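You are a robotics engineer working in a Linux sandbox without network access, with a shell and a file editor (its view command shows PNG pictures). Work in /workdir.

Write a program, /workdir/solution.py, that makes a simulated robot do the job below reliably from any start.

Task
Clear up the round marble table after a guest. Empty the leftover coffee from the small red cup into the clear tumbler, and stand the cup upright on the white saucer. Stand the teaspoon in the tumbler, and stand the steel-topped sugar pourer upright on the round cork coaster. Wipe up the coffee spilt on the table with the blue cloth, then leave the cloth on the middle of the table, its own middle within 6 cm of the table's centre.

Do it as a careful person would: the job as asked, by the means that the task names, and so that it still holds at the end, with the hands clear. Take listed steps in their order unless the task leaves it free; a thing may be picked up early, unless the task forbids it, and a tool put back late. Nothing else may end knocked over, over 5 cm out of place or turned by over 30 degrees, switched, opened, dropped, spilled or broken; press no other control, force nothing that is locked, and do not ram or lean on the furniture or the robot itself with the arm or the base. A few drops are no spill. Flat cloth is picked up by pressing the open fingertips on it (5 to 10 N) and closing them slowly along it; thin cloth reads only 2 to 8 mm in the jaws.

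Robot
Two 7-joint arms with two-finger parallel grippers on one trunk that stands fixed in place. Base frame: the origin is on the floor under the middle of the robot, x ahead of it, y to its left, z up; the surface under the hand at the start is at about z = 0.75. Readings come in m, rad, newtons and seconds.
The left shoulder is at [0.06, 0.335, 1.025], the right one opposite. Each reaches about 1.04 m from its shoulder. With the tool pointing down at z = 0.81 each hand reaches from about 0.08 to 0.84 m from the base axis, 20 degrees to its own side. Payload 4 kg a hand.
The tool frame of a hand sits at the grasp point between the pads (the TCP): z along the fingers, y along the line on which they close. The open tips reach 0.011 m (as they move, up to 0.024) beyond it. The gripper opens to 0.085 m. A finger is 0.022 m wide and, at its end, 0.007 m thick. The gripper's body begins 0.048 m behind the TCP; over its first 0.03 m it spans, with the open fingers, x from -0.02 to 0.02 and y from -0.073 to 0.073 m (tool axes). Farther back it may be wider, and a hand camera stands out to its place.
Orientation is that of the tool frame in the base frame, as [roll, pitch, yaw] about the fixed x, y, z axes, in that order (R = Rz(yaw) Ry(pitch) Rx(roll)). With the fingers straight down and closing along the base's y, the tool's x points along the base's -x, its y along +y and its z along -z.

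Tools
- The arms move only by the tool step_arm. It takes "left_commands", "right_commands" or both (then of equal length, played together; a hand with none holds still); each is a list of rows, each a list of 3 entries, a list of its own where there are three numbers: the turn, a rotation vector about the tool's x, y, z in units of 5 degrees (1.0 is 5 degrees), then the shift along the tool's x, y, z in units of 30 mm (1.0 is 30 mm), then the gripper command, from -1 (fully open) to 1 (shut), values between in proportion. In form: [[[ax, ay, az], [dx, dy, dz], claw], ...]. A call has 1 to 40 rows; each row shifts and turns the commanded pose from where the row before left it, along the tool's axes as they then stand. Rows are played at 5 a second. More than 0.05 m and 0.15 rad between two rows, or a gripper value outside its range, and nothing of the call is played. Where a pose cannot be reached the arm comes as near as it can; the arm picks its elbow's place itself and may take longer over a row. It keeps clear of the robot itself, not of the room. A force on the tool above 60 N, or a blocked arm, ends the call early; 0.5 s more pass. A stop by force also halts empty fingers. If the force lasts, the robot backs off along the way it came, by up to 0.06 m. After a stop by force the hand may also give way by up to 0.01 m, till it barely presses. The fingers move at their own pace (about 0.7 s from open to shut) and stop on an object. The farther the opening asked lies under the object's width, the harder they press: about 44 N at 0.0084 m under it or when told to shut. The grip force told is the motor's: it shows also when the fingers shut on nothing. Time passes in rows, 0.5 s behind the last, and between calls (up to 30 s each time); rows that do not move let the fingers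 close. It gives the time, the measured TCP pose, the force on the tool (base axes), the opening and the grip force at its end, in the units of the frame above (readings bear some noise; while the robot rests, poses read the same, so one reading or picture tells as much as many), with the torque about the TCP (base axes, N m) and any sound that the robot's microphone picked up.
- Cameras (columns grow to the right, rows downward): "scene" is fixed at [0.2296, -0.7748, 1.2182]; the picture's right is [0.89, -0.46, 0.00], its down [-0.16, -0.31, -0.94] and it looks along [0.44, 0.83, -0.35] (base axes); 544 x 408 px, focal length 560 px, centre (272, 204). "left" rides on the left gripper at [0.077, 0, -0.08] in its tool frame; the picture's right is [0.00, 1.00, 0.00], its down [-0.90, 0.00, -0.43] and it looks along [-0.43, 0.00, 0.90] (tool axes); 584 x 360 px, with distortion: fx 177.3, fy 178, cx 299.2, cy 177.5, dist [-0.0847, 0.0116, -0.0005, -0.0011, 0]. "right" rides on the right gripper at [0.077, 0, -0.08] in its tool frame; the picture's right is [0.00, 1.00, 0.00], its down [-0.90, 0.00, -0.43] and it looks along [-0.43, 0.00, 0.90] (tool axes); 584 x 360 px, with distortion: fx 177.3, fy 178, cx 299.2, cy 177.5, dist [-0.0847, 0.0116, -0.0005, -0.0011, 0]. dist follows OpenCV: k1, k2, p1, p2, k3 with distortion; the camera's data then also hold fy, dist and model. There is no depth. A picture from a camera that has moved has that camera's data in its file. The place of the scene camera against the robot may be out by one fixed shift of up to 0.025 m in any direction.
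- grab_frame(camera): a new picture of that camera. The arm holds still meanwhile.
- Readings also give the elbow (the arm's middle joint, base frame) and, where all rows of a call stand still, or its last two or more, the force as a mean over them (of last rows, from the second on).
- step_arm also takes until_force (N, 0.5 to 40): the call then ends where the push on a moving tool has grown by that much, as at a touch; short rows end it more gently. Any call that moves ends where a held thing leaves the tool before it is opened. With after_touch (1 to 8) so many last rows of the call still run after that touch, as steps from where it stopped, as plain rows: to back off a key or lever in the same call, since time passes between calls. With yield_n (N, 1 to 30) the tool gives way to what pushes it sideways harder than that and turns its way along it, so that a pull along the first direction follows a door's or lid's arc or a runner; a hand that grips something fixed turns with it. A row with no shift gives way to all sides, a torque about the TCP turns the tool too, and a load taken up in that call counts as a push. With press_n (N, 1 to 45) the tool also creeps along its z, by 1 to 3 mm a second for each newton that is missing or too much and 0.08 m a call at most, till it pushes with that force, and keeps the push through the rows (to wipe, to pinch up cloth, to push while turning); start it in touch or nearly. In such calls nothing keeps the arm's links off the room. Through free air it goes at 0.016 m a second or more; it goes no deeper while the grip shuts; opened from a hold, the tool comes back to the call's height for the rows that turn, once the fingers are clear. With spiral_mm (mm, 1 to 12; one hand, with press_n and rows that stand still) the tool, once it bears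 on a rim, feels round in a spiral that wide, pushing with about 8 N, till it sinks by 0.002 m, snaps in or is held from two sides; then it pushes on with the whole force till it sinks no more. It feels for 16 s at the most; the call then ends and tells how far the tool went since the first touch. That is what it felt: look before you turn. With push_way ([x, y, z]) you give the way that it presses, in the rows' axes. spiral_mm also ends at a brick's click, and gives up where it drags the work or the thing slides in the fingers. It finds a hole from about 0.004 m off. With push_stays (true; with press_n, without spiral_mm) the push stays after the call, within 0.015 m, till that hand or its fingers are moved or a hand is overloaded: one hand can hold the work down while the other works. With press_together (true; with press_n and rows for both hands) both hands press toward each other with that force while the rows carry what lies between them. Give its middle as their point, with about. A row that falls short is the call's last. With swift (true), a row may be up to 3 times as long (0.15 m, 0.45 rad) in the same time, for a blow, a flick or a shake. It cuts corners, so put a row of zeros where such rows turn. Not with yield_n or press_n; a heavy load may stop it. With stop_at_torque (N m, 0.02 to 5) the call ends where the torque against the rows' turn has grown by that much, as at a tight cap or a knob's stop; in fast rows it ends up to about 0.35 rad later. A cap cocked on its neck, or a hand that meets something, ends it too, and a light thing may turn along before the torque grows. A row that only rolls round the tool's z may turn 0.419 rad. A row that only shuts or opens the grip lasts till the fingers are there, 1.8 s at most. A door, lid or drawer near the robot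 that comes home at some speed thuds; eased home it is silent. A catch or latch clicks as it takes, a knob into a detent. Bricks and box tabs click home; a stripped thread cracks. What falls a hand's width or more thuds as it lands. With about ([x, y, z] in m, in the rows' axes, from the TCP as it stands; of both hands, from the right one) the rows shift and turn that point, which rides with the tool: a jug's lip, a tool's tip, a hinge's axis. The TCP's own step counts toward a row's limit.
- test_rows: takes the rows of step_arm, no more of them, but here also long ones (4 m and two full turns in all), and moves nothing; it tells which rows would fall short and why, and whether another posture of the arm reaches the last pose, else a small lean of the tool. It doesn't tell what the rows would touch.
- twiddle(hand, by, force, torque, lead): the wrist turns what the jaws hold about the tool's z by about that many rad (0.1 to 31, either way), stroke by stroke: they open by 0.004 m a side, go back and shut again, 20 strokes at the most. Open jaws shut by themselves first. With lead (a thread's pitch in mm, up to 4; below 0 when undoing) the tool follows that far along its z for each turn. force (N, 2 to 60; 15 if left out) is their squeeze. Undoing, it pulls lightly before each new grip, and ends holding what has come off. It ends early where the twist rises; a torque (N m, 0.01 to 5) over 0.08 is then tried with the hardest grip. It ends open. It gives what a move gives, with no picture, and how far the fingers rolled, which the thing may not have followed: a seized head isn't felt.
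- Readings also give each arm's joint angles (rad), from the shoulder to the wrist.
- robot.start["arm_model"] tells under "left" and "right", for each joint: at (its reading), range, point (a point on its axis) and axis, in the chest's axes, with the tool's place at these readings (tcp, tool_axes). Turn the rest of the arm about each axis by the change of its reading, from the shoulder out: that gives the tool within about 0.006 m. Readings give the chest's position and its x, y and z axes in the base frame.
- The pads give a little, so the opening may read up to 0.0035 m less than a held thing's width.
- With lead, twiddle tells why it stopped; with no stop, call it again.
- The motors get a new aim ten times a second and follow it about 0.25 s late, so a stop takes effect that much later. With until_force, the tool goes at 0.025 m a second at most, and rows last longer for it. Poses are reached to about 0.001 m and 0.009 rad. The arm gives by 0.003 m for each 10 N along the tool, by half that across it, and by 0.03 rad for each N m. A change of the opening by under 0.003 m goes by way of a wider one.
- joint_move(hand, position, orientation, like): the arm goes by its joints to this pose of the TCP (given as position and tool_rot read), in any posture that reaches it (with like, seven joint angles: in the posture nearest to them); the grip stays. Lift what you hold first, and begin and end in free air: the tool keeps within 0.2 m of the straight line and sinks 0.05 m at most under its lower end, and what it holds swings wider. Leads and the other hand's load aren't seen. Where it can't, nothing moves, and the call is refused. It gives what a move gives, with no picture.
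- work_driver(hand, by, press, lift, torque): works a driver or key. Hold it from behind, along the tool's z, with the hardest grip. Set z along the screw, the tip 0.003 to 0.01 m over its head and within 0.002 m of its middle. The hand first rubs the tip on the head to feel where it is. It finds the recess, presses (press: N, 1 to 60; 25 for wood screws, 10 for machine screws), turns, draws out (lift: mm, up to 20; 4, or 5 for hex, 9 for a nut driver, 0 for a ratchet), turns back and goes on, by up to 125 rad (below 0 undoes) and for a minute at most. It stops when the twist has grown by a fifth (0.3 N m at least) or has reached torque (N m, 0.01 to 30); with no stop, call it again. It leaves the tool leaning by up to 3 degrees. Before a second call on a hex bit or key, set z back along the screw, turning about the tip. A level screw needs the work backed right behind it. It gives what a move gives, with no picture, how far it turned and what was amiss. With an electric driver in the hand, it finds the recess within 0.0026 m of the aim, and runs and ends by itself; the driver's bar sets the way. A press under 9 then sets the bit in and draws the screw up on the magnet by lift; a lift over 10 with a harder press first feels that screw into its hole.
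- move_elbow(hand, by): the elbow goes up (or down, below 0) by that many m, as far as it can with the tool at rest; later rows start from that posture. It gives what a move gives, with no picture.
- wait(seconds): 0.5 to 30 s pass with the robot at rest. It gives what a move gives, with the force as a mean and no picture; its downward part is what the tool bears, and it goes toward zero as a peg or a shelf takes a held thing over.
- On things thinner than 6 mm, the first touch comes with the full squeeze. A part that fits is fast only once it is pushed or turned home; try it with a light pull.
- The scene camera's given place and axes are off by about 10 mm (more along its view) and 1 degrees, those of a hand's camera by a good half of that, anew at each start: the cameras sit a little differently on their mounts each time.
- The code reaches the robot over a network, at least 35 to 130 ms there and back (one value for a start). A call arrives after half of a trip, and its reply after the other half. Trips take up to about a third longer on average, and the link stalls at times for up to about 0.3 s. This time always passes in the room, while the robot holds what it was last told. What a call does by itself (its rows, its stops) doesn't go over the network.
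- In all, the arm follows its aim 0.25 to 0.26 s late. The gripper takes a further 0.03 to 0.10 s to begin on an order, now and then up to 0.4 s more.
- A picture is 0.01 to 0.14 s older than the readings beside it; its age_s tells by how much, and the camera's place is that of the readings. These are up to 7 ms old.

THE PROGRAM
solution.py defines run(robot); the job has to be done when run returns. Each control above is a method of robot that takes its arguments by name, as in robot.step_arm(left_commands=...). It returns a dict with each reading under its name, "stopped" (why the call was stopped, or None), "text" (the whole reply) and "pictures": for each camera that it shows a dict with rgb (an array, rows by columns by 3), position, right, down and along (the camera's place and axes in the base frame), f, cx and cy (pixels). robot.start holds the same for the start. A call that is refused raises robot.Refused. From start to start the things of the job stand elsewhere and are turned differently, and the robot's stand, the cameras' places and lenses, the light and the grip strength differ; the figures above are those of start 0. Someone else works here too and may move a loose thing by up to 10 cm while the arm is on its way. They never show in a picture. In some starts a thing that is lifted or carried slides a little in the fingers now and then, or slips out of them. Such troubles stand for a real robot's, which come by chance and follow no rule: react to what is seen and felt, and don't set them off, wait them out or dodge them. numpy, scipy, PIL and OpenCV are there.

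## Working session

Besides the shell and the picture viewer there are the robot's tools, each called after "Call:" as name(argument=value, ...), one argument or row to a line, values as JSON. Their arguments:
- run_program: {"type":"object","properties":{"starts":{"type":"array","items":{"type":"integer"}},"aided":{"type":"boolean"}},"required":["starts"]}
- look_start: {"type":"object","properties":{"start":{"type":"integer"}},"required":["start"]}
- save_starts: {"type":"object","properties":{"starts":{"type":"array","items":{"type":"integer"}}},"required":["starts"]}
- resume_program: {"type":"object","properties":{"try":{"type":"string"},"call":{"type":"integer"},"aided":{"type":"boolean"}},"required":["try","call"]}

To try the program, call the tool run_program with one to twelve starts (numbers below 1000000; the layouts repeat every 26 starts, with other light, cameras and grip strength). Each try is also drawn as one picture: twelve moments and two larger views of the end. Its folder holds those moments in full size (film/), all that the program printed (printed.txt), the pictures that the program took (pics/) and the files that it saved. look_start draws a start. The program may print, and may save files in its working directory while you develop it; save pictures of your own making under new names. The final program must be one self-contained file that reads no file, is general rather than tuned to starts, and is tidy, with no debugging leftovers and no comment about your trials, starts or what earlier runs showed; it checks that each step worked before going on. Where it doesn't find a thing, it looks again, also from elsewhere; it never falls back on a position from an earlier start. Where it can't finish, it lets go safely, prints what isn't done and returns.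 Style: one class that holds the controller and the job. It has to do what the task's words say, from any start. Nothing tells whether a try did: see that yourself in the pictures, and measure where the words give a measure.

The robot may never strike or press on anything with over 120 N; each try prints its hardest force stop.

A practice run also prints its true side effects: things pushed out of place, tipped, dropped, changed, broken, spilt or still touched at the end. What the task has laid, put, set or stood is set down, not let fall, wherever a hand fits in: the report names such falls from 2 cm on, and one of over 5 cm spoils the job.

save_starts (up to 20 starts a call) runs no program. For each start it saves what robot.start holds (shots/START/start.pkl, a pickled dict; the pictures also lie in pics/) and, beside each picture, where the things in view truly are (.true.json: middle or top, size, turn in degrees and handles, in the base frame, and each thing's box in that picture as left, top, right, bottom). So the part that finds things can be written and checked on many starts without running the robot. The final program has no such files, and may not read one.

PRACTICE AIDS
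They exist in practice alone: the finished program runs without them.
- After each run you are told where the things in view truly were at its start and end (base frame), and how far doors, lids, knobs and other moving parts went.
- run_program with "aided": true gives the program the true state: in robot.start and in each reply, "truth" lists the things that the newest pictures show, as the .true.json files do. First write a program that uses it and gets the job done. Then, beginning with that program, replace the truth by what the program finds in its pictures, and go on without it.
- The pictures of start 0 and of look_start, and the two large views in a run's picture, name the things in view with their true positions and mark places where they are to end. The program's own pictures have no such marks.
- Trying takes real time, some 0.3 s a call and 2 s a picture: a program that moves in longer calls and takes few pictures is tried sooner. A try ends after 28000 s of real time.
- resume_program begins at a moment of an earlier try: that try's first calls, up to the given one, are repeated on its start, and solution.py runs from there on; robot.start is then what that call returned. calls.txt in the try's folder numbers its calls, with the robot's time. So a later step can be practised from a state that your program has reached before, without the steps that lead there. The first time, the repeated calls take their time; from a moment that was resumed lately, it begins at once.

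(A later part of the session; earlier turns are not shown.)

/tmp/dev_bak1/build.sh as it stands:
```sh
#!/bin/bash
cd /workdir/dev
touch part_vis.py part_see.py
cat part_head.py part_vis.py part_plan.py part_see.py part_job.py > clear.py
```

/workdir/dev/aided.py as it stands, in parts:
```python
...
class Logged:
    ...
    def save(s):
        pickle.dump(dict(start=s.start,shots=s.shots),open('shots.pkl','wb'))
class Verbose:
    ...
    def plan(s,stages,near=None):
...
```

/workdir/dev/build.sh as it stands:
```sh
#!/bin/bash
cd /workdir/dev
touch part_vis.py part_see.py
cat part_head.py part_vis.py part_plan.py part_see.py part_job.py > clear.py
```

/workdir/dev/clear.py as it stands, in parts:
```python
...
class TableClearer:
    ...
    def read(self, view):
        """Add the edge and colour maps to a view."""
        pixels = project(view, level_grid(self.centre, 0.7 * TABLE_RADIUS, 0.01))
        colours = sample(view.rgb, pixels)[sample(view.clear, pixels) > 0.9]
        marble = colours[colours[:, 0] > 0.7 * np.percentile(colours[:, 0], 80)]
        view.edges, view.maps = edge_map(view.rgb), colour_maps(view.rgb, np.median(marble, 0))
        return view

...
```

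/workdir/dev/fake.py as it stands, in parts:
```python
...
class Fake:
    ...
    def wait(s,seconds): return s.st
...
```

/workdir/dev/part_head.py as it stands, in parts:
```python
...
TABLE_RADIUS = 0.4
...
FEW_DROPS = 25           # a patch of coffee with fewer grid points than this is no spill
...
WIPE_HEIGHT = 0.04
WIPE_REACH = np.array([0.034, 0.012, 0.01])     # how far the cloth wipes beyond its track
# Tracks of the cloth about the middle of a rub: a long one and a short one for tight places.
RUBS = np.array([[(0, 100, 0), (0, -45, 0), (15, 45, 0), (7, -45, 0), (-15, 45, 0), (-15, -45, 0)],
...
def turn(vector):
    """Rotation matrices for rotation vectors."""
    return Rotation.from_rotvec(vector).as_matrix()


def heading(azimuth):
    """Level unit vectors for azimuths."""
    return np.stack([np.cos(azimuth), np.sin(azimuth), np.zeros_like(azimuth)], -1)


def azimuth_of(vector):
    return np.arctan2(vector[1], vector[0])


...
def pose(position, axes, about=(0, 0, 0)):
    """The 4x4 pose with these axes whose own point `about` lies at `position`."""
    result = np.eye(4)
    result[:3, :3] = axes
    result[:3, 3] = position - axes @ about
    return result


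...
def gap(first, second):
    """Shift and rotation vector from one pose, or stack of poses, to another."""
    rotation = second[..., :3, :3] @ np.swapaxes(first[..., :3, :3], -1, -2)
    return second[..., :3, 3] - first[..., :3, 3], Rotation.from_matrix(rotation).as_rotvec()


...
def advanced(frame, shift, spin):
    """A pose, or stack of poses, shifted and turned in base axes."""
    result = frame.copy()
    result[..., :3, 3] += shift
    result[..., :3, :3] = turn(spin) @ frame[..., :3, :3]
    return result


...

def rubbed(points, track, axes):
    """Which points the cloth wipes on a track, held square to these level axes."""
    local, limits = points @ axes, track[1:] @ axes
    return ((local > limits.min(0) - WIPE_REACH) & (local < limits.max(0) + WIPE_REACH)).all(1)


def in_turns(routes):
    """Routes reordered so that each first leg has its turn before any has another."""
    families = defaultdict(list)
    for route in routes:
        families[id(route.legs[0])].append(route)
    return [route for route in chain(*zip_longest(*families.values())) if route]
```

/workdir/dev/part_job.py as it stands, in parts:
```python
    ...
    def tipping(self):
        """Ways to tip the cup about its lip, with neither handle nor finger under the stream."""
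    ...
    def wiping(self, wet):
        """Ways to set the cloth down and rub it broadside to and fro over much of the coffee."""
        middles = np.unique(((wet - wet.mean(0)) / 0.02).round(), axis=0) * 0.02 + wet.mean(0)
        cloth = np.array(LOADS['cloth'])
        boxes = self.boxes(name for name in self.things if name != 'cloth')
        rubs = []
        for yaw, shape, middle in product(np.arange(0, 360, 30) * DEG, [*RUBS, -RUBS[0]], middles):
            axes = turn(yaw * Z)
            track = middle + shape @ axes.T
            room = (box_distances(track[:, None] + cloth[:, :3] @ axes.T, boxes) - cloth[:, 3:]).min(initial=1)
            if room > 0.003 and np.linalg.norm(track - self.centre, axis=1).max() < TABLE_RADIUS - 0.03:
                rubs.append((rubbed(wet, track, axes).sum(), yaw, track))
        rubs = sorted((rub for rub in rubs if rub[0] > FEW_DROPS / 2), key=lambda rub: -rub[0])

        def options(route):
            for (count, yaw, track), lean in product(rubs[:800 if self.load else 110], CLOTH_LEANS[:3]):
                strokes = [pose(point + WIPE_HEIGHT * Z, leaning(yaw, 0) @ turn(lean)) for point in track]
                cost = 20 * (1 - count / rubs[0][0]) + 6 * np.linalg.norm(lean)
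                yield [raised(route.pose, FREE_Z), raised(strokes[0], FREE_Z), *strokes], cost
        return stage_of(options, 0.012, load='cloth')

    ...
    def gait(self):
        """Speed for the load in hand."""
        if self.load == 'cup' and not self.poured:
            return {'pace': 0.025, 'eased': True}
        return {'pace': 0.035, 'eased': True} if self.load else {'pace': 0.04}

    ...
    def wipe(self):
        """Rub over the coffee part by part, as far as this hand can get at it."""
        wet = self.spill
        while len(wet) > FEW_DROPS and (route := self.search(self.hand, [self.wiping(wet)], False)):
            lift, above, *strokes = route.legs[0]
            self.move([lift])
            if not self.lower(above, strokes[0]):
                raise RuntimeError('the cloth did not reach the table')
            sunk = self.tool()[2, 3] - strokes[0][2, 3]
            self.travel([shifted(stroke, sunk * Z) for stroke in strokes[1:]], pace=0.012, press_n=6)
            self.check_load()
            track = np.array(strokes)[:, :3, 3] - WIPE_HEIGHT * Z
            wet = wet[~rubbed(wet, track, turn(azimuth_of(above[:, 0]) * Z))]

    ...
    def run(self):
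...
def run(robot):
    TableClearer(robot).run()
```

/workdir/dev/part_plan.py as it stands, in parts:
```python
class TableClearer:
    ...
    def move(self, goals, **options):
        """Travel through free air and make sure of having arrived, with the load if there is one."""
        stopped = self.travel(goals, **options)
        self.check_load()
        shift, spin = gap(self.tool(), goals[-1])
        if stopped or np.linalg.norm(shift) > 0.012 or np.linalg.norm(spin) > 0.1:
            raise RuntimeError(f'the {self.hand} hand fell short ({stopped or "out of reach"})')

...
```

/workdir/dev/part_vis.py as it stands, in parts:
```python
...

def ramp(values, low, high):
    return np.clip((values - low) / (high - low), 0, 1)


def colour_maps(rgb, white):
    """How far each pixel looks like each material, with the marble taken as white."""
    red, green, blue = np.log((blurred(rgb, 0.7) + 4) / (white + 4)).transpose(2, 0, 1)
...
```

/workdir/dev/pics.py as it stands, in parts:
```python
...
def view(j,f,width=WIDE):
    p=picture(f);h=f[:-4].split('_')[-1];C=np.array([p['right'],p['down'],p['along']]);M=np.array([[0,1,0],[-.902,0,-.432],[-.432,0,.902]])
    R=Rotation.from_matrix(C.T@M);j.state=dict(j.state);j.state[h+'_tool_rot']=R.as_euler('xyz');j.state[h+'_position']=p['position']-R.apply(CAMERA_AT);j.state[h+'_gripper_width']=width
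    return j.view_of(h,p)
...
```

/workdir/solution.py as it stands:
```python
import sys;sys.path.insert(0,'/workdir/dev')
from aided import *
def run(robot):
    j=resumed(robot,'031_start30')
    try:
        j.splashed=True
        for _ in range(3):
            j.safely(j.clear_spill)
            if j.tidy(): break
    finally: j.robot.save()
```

View /workdir/view/a.png

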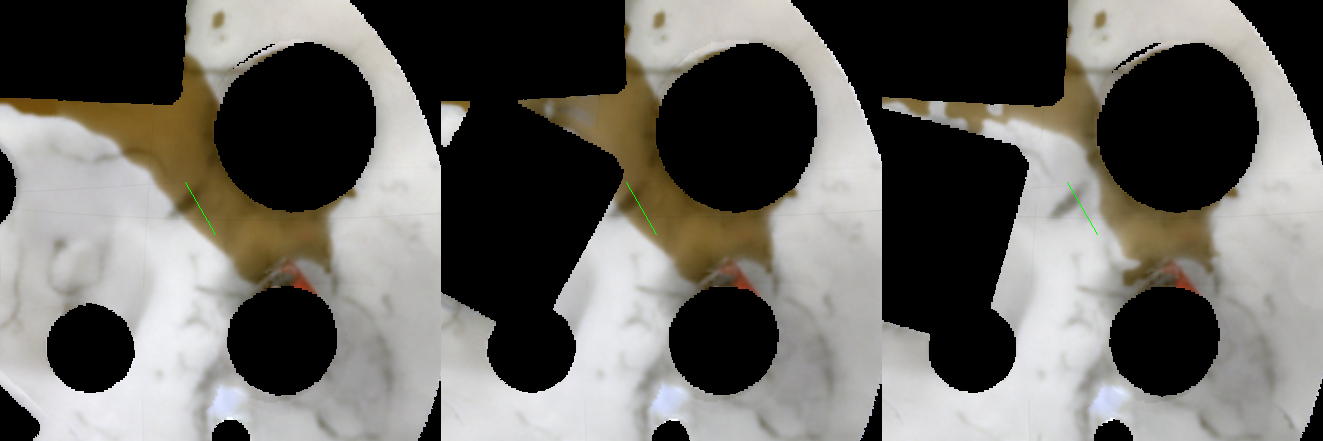

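```bash
cd /workdir/dev && python - <<'EOF'
def sub(p,pairs):
    s=open(p).read()
    for a,b in pairs:
        assert s.count(a)==1,(p,a,s.count(a))
        s=s.replace(a,b)
    open(p,'w').write(s)
def between(p,a,b):
    s=open(p).read();return s[s.index(a):s.index(b)]
sub('part_head.py',[
("""WIPE_REACH = np.array([0.034, 0.012, 0.01])     # how far the cloth wipes beyond its track
""",""),
(between('part_head.py','def rubbed','def in_turns'),'''def rubbed(points, track, axes):
    """How surely the cloth wipes each point, from zero to one, on a track and held square to these level axes."""
    local, limits = points @ axes, track[1:] @ axes
    beyond = np.maximum(limits.min(0) - local, local - limits.max(0))
    return ramp(beyond[:, 0], 0.07, 0.02) * ramp(beyond[:, 1], 0.025, 0.005)


'''),
("""def heading(azimuth):""","""def ramp(values, low, high):
    \"\"\"Zero at `low`, one at `high`, and level beyond both.\"\"\"
    return np.clip((values - low) / (high - low), 0, 1)


def heading(azimuth):"""),
])
sub('part_vis.py',[("""def ramp(values, low, high):
    return np.clip((values - low) / (high - low), 0, 1)


""","")])
sub('part_job.py',[
("wet = wet[~rubbed(wet, track, turn(azimuth_of(above[:, 0]) * Z))]","wet = wet[rubbed(wet, track, turn(azimuth_of(above[:, 0]) * Z)) < 0.25]"),
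("""            if room > 0.003 and np.linalg.norm(track - self.centre, axis=1).max() < TABLE_RADIUS - 0.03:
                rubs.append((rubbed(wet, track, axes).sum(), yaw, track))
        rubs = sorted((rub for rub in rubs if rub[0] > FEW_DROPS / 2), key=lambda rub: -rub[0])
""","""            if room > 0.003 and np.linalg.norm(track - self.centre, axis=1).max() < TABLE_RADIUS - 0.03:
                shares = rubbed(wet, track, axes)
                if (shares > 0.5).sum() > FEW_DROPS / 2:
                    rubs.append((shares.sum(), yaw, track))
        rubs.sort(key=lambda rub: -rub[0])
"""),
])
s=open('aided.py').read()
s+='''class Sloppy(Watched):
    """Dev only: some of the coffee is first tipped on the open table."""
    def pour(s,later):
        if not hasattr(s,'did'):
            s.did=True;real=s.things['tumbler'];s.things['tumbler']=pose(s.centre+[-.13,-.05,0],np.eye(3))
            leg=s.plan([s.tipping()]).legs[0];sh,sp=gap(leg[5],leg[6])
            s.move(leg[:3],**s.gait());s.move([*leg[3:6],advanced(leg[5],.4*sh,.4*sp)],pace=.02);s.robot.wait(seconds=1);s.move(leg[2:6][::-1],pace=.02)
            s.things['tumbler']=real;s.splashed=True
        super().pour(later)
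def run_sloppy(robot):
    j=Sloppy(robot)
    try: j.run()
    finally: j.robot.save();print('cpu %.0f s'%time.process_time())
'''
open('aided.py','w').write(s)
EOF
cd /workdir; bash dev/build.sh; printf "import sys;sys.path.insert(0,'/workdir/dev')\nfrom aided import run_sloppy as run\n" > solution.py
```

```text
(no output)
```

Call:
run_program(
  starts=[26,42],
  aided=true,
)

```text
start 26: the program ran to its end; ended at 342 s after 137 calls; force stops 0; side effects: none; picture: runs/037_start26/film.png
truly, at the start (base frame, m): espresso cup middle [0.608, -0.295, 0.778], turned 150.0 degrees; tumbler middle [0.618, -0.113, 0.796], turned 118.0 degrees; saucer middle [0.773, -0.195, 0.76], turned -6.0 degrees; teaspoon middle [0.461, -0.126, 0.757], turned -157.0 degrees; sugar pourer middle [0.739, 0.284, 0.817], turned -174.0 degrees; coaster middle [0.611, 0.222, 0.753], turned 6.0 degrees; microfibre cloth middle [0.426, 0.197, 0.757]; round marble table top [0.603, 0.05, 0.75], turned -90.0 degrees
truly, at the end (base frame, m): espresso cup middle [0.765, -0.2, 0.784], turned -145.0 degrees; tumbler middle [0.618, -0.113, 0.796], turned 118.0 degrees; saucer middle [0.773, -0.195, 0.76], turned -6.0 degrees; teaspoon middle [0.626, -0.123, 0.817], turned 136.0 degrees; sugar pourer middle [0.61, 0.224, 0.823], turned 166.0 degrees; coaster middle [0.611, 0.222, 0.753], turned 6.0 degrees; microfibre cloth middle [0.602, 0.048, 0.774]; round marble table top [0.603, 0.05, 0.75], turned -90.0 degrees
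Trouble: there is no clear way for the arm.
The cup has slid 9 mm in the fingers.
The table is cleared.
cpu 72 s

start 42: the program ran to its end; ended at 364 s after 140 calls; force stops 0; side effects: none; picture: runs/037_start42/film.png
truly, at the start (base frame, m): espresso cup middle [0.698, -0.276, 0.778], turned 86.0 degrees; tumbler middle [0.7, -0.17, 0.796], turned -90.0 degrees; saucer middle [0.869, -0.24, 0.76], turned -27.0 degrees; teaspoon middle [0.586, -0.134, 0.757], turned 135.0 degrees; sugar pourer middle [0.725, 0.312, 0.817], turned -50.0 degrees; coaster middle [0.781, 0.137, 0.753], turned 91.0 degrees; microfibre cloth middle [0.526, 0.147, 0.757]; round marble table top [0.703, 0.0, 0.75], turned -90.0 degrees
truly, at the end (base frame, m): espresso cup middle [0.881, -0.224, 0.784], turned 62.0 degrees; tumbler middle [0.7, -0.17, 0.796], turned -90.0 degrees; saucer middle [0.869, -0.24, 0.76], turned -27.0 degrees; teaspoon middle [0.707, -0.183, 0.819], turned 141.0 degrees; sugar pourer middle [0.781, 0.141, 0.823], turned -72.0 degrees; coaster middle [0.781, 0.137, 0.753], turned 91.0 degrees; microfibre cloth middle [0.717, -0.002, 0.774]; round marble table top [0.703, 0.0, 0.75], turned -90.0 degrees
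The table is cleared.
cpu 68 s
```

```bash
cd /workdir/runs && for r in 037_start26 037_start42; do echo $r; grep -E "RUB|TROUBLE|SPILL|CONTACT|FAILED|INHAND cup|grasping_cloth|EMPTY" $r/log.txt | grep -v viewing | cut -c1-150 | sed 's/  */ /g'; done
```

```text
037_start26
 SPILL 760 [-0.284 -0.04 0. ]
 PLAN FAILED ['tipping']
 TROUBLE RuntimeError('there is no clear way for the arm')
 CONTACT cup True -0.2
 SPILL 825 [-0.284 -0.039 0. ]
 INHAND cup [ 1. 1. -0.] tilt 0 yaw -0
 INHAND cup [0. 1. 0.] tilt 36 yaw -0
 INHAND cup [0. 6. 6.] tilt 2 yaw -4
 EMPTY True | 
 INHAND cup [2. 7. 8.] tilt 1 yaw -5
 CONTACT cup True 1.5
 CONTACT spoon True 0.5
 CONTACT pourer True -0.2
 plan ['grasping_cloth', 'wiping', 'laying'] left cost 2.08 direct cpu 7.5 [(-43, 0), (-150, 0), (-60, 0)]
 RUB ('1.1', array([0.295, 0.049]), -150) cpu 4.9
 CONTACT cloth True 1.2
 CONTACT cloth True 1.4
 SPILL 0 
037_start42
 SPILL 774 [-0.284 -0.04 0. ]
 INHAND cup [ 1. 3. -0.] tilt 0 yaw 0
 INHAND cup [ 1. 2. -2.] tilt 35 yaw 0
 INHAND cup [2. 4. 2.] tilt 2 yaw 1
 EMPTY True | 
 INHAND cup [2. 4. 3.] tilt 1 yaw 1
 CONTACT cup True -3.2
 CONTACT spoon True 1.8
 CONTACT pourer True 1.2
 SPILL 2040 [-0.205 -0.035 0. ]
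 plan ['grasping_cloth', 'wiping', 'laying'] left cost 3.77 entry cpu 8.4 [(-43, 0), (-30, 0), (-30, 18)]
 RUB ('0.9', array([ 0.517, -0.074]), -30) cpu 4.6
 CONTACT cloth True 4.7
 RUB ('1.1', array([ 0.448, -0. ]), -30) cpu 4.7
 CONTACT cloth True 3.7
 RUB ('0.4', array([0.475, 0.015]), -30) cpu 1.2
 CONTACT cloth True 1.4
 CONTACT cloth True 4.2
 SPILL 0 
```

View /workdir/runs/037_start42/film.png

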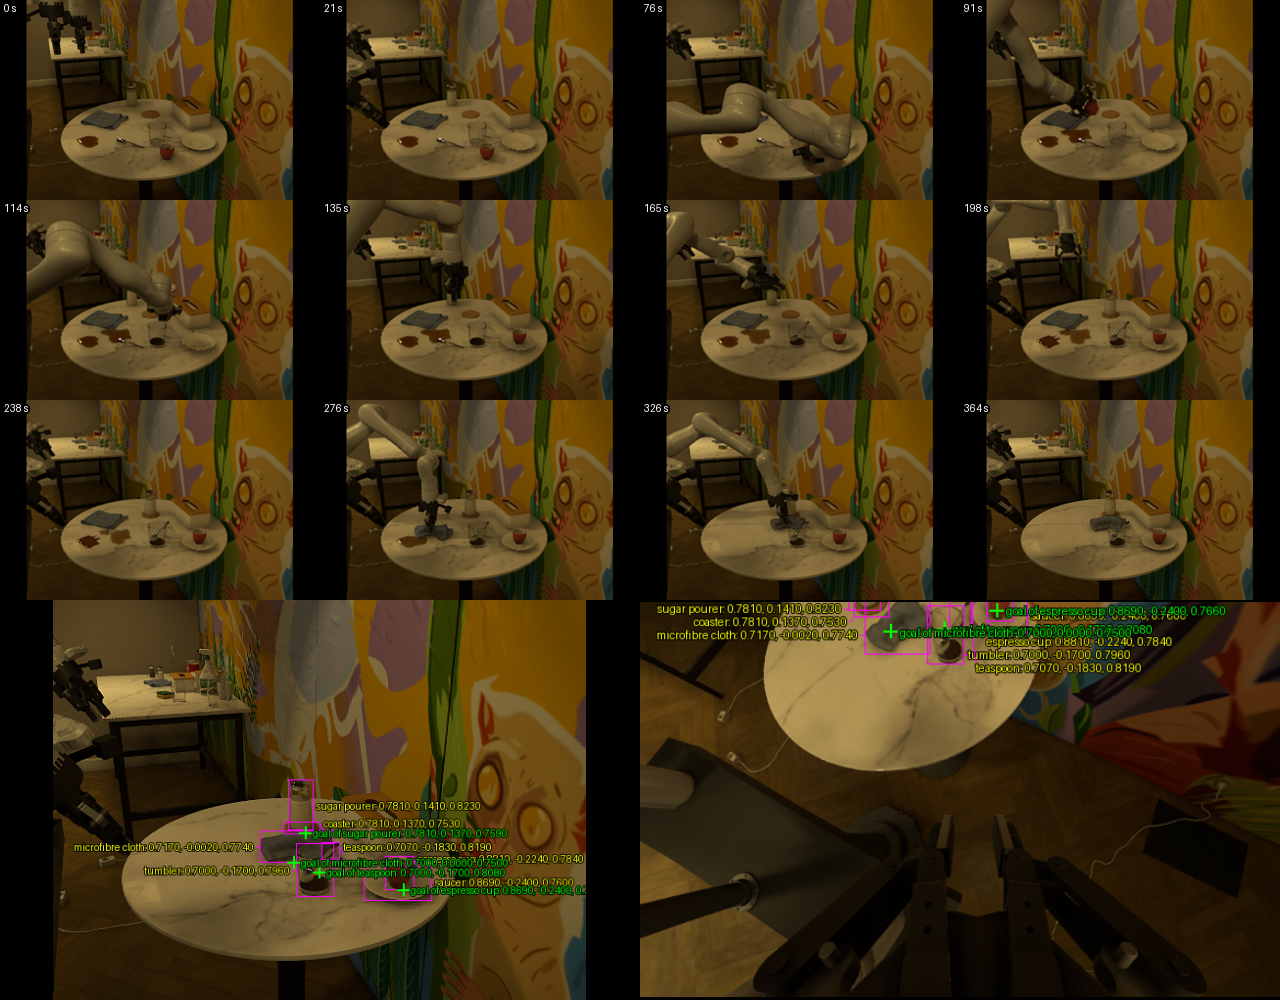

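```bash
cd /workdir && printf "import sys;sys.path.insert(0,'/workdir/dev')\nfrom aided import run\n" > solution.py; cd runs/027_start14; ls pics/*_left.png | tr '\n' ' ' | sed 's/pics\///g'; python - <<'EOF'
import cv2,numpy as np,glob
F=sorted(glob.glob('pics/*_left.png'))[-12:-3]
ims=[cv2.putText(cv2.resize(cv2.imread(f),None,fx=.75,fy=.75),f[5:8],(5,20),0,.6,(0,255,0)) for f in F]
cv2.imwrite('/workdir/view/a.png',np.vstack([np.hstack(ims[i:i+3]) for i in(0,3,6)]))
EOF
```

```text
000_left.png 004_left.png 007_left.png 009_left.png 077_left.png 079_left.png 082_left.png 085_left.png 091_left.png 095_left.png 098_left.png 115_left.png 117_left.png 119_left.png 169_left.png 172_left.png 175_left.png 
```

View /workdir/view/a.png

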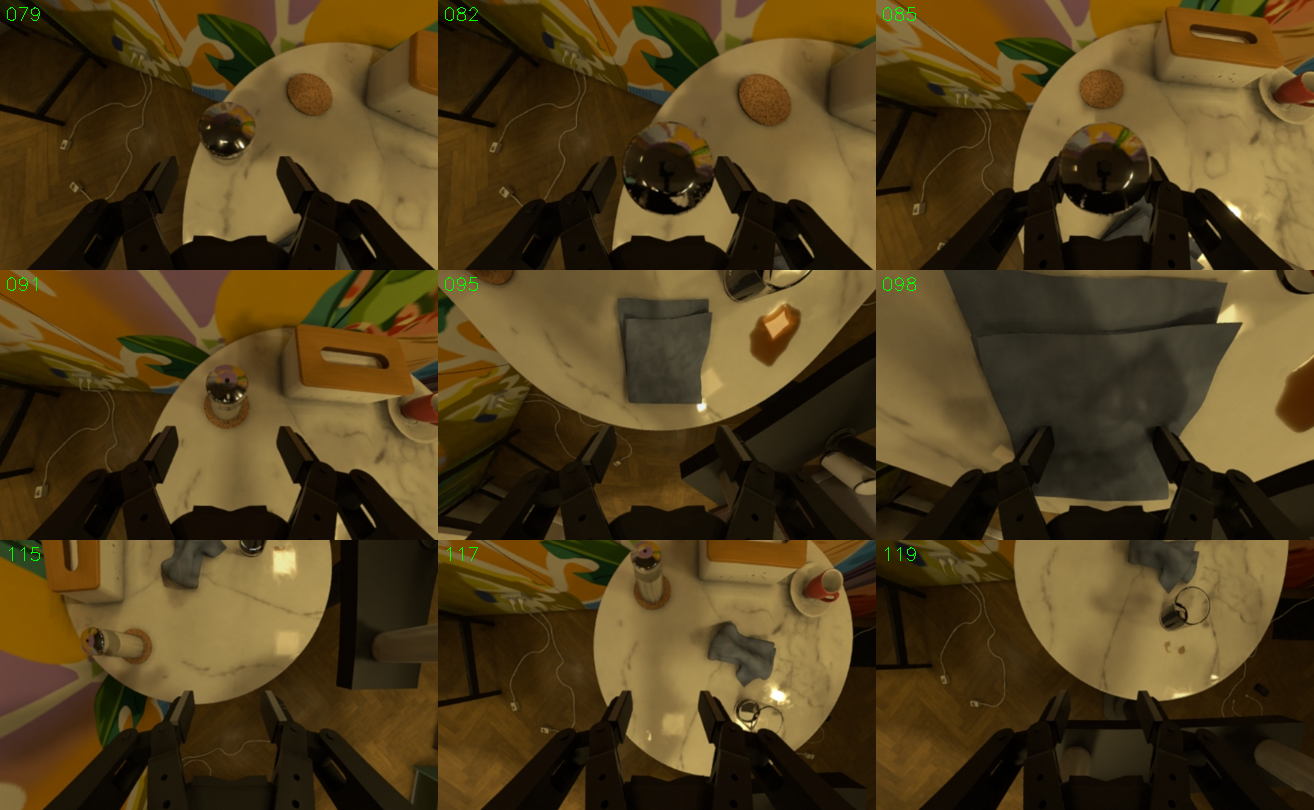

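Call:
run_program(
  starts=[15],
  aided=true,
)

```text
start 15: the program ran to its end; ended at 282 s after 106 calls; force stops 0; side effects: none; picture: runs/038_start15/film.png
truly, at the start (base frame, m): espresso cup middle [0.594, -0.296, 0.778], turned 103.0 degrees; tumbler middle [0.58, -0.136, 0.796], turned 80.0 degrees; saucer middle [0.79, -0.199, 0.76], turned 179.0 degrees; teaspoon middle [0.387, -0.208, 0.757], turned 56.0 degrees; sugar pourer middle [0.63, 0.37, 0.817], turned -87.0 degrees; coaster middle [0.808, 0.2, 0.753], turned 95.0 degrees; microfibre cloth middle [0.426, 0.147, 0.757]; round marble table top [0.603, 0.0, 0.75], turned -90.0 degrees
truly, at the end (base frame, m): espresso cup middle [0.78, -0.203, 0.784], turned -180.0 degrees; tumbler middle [0.58, -0.136, 0.796], turned 80.0 degrees; saucer middle [0.79, -0.199, 0.76], turned 179.0 degrees; teaspoon middle [0.585, -0.148, 0.817], turned 120.0 degrees; sugar pourer middle [0.807, 0.2, 0.823], turned -108.0 degrees; coaster middle [0.808, 0.2, 0.753], turned 95.0 degrees; microfibre cloth middle [0.606, -0.002, 0.772]; round marble table top [0.603, 0.0, 0.75], turned -90.0 degrees
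The table is cleared.
cpu 62 s
```

```bash
cd /workdir && cat > tools/ends.py <<'EOF'
"""Dev only: the end of each run: last film frame and the last top view."""
import sys,glob,cv2,numpy as np,os
ims=[]
for r in sys.argv[1:]:
    a=cv2.imread(sorted(glob.glob(f'/workdir/runs/{r}/film/*.png'))[-1]);a=cv2.resize(a,(400,300),interpolation=cv2.INTER_AREA)
    b=cv2.imread(sorted(glob.glob(f'/workdir/runs/{r}/pics/*_right.png'))[-2])[:300,110:370]
    im=np.hstack([a,b]).astype(float);im=(im*min(170/np.percentile(b,85),2)).clip(0,255).astype(np.uint8).copy();cv2.putText(im,r,(4,16),0,.55,(0,255,0));ims.append(im)
if len(ims)%2: ims.append(ims[0]*0)
cv2.imwrite('/workdir/view/a.png',np.vstack([np.hstack(ims[i:i+2]) for i in range(0,len(ims),2)]))
EOF
python tools/ends.py 027_start13 027_start14 027_start16 038_start15; grep -E "RUB|SPILL|INHAND|CONTACT" runs/038_start15/log.txt | sed 's/  */ /g' | tr '\n' ';'
```

```text
 SPILL 772 [-0.284 -0.04 0. ]; INHAND cup [ 1. -0. -0.] tilt 1 yaw -3; INHAND cup [ 1. -1. -1.] tilt 37 yaw -4; INHAND cup [ 1. -0. -0.] tilt 1 yaw -3; INHAND cup [ 1. 0. -1.] tilt 1 yaw -3; CONTACT cup True -2.7; INHAND spoon [-1. 0. -0.] tilt 1 yaw -1; CONTACT spoon True 2.6; INHAND pourer [ 1. -1. 0.] tilt 0 ; CONTACT pourer True 0.2; RUB ('1.1', array([ 0.296, -0.08 ]), -30) cpu 3.8; CONTACT cloth True 2.1; CONTACT cloth True 1.4; SPILL 0 ;
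```

View /workdir/view/a.png

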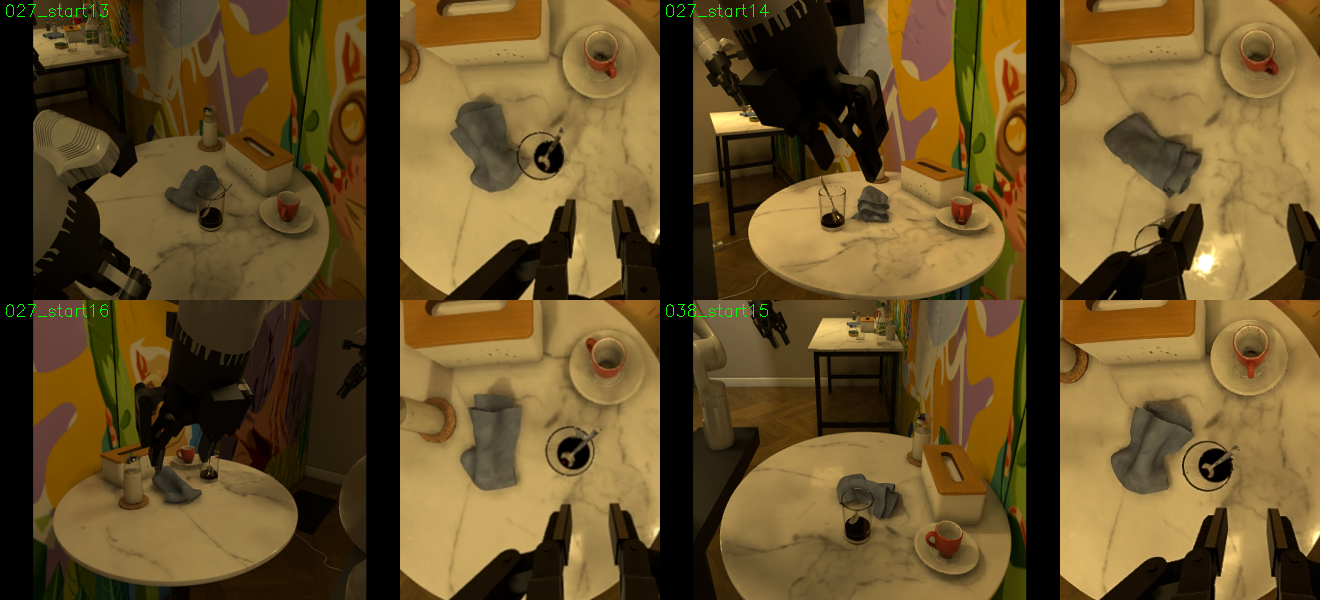

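```bash
cd /workdir; bash dev/build.sh; wc dev/clear.py; awk 'length>120' dev/clear.py | head; ls dev keep tools runs | head -120
```

```text
 1440  8906 74653 dev/clear.py
dev:
__pycache__
aided.py
build.sh
clear.py
data.py
fake.py
fuzz.py
part_head.py
part_job.py
part_plan.py
part_see.py
part_vis.py
pics.py
pourprobe.py
probe.json
rand.py
why.py

keep:
parts_v1
v1.py

runs:
002_start0
003_start0
004_start0
005_start0
006_start0
007_start0
007_start4
008_start0
008_start2
008_start4
009_start1
009_start10
009_start11
009_start12
009_start2
009_start3
009_start5
009_start6
009_start7
009_start8
009_start9
010_start0
010_start4
010_start5
010_start9
011_start9
012_start1
012_start2
012_start5
012_start7
013_start2
014_start26
014_start29
014_start30
014_start35
015_start32
015_start34
015_start36
016_start32
016_start34
016_start36
017_start37
017_start38
017_start62
018_start27
018_start28
018_start31
018_start33
019_start28
020_start28
021_start28
022_start28
023_start28
024_start26
025_start34
026_start52
026_start58
026_start60
027_start13
027_start14
027_start15
027_start16
028_start15
029_start15
030_start26
031_start26
031_start28
031_start30
031_start41
032_start15
033_start15
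034_start15
036_start30
037_start26
037_start42
038_start15

tools:
ends.py
lay.py
log.sh
mont.py
per.sh
truth.py
```

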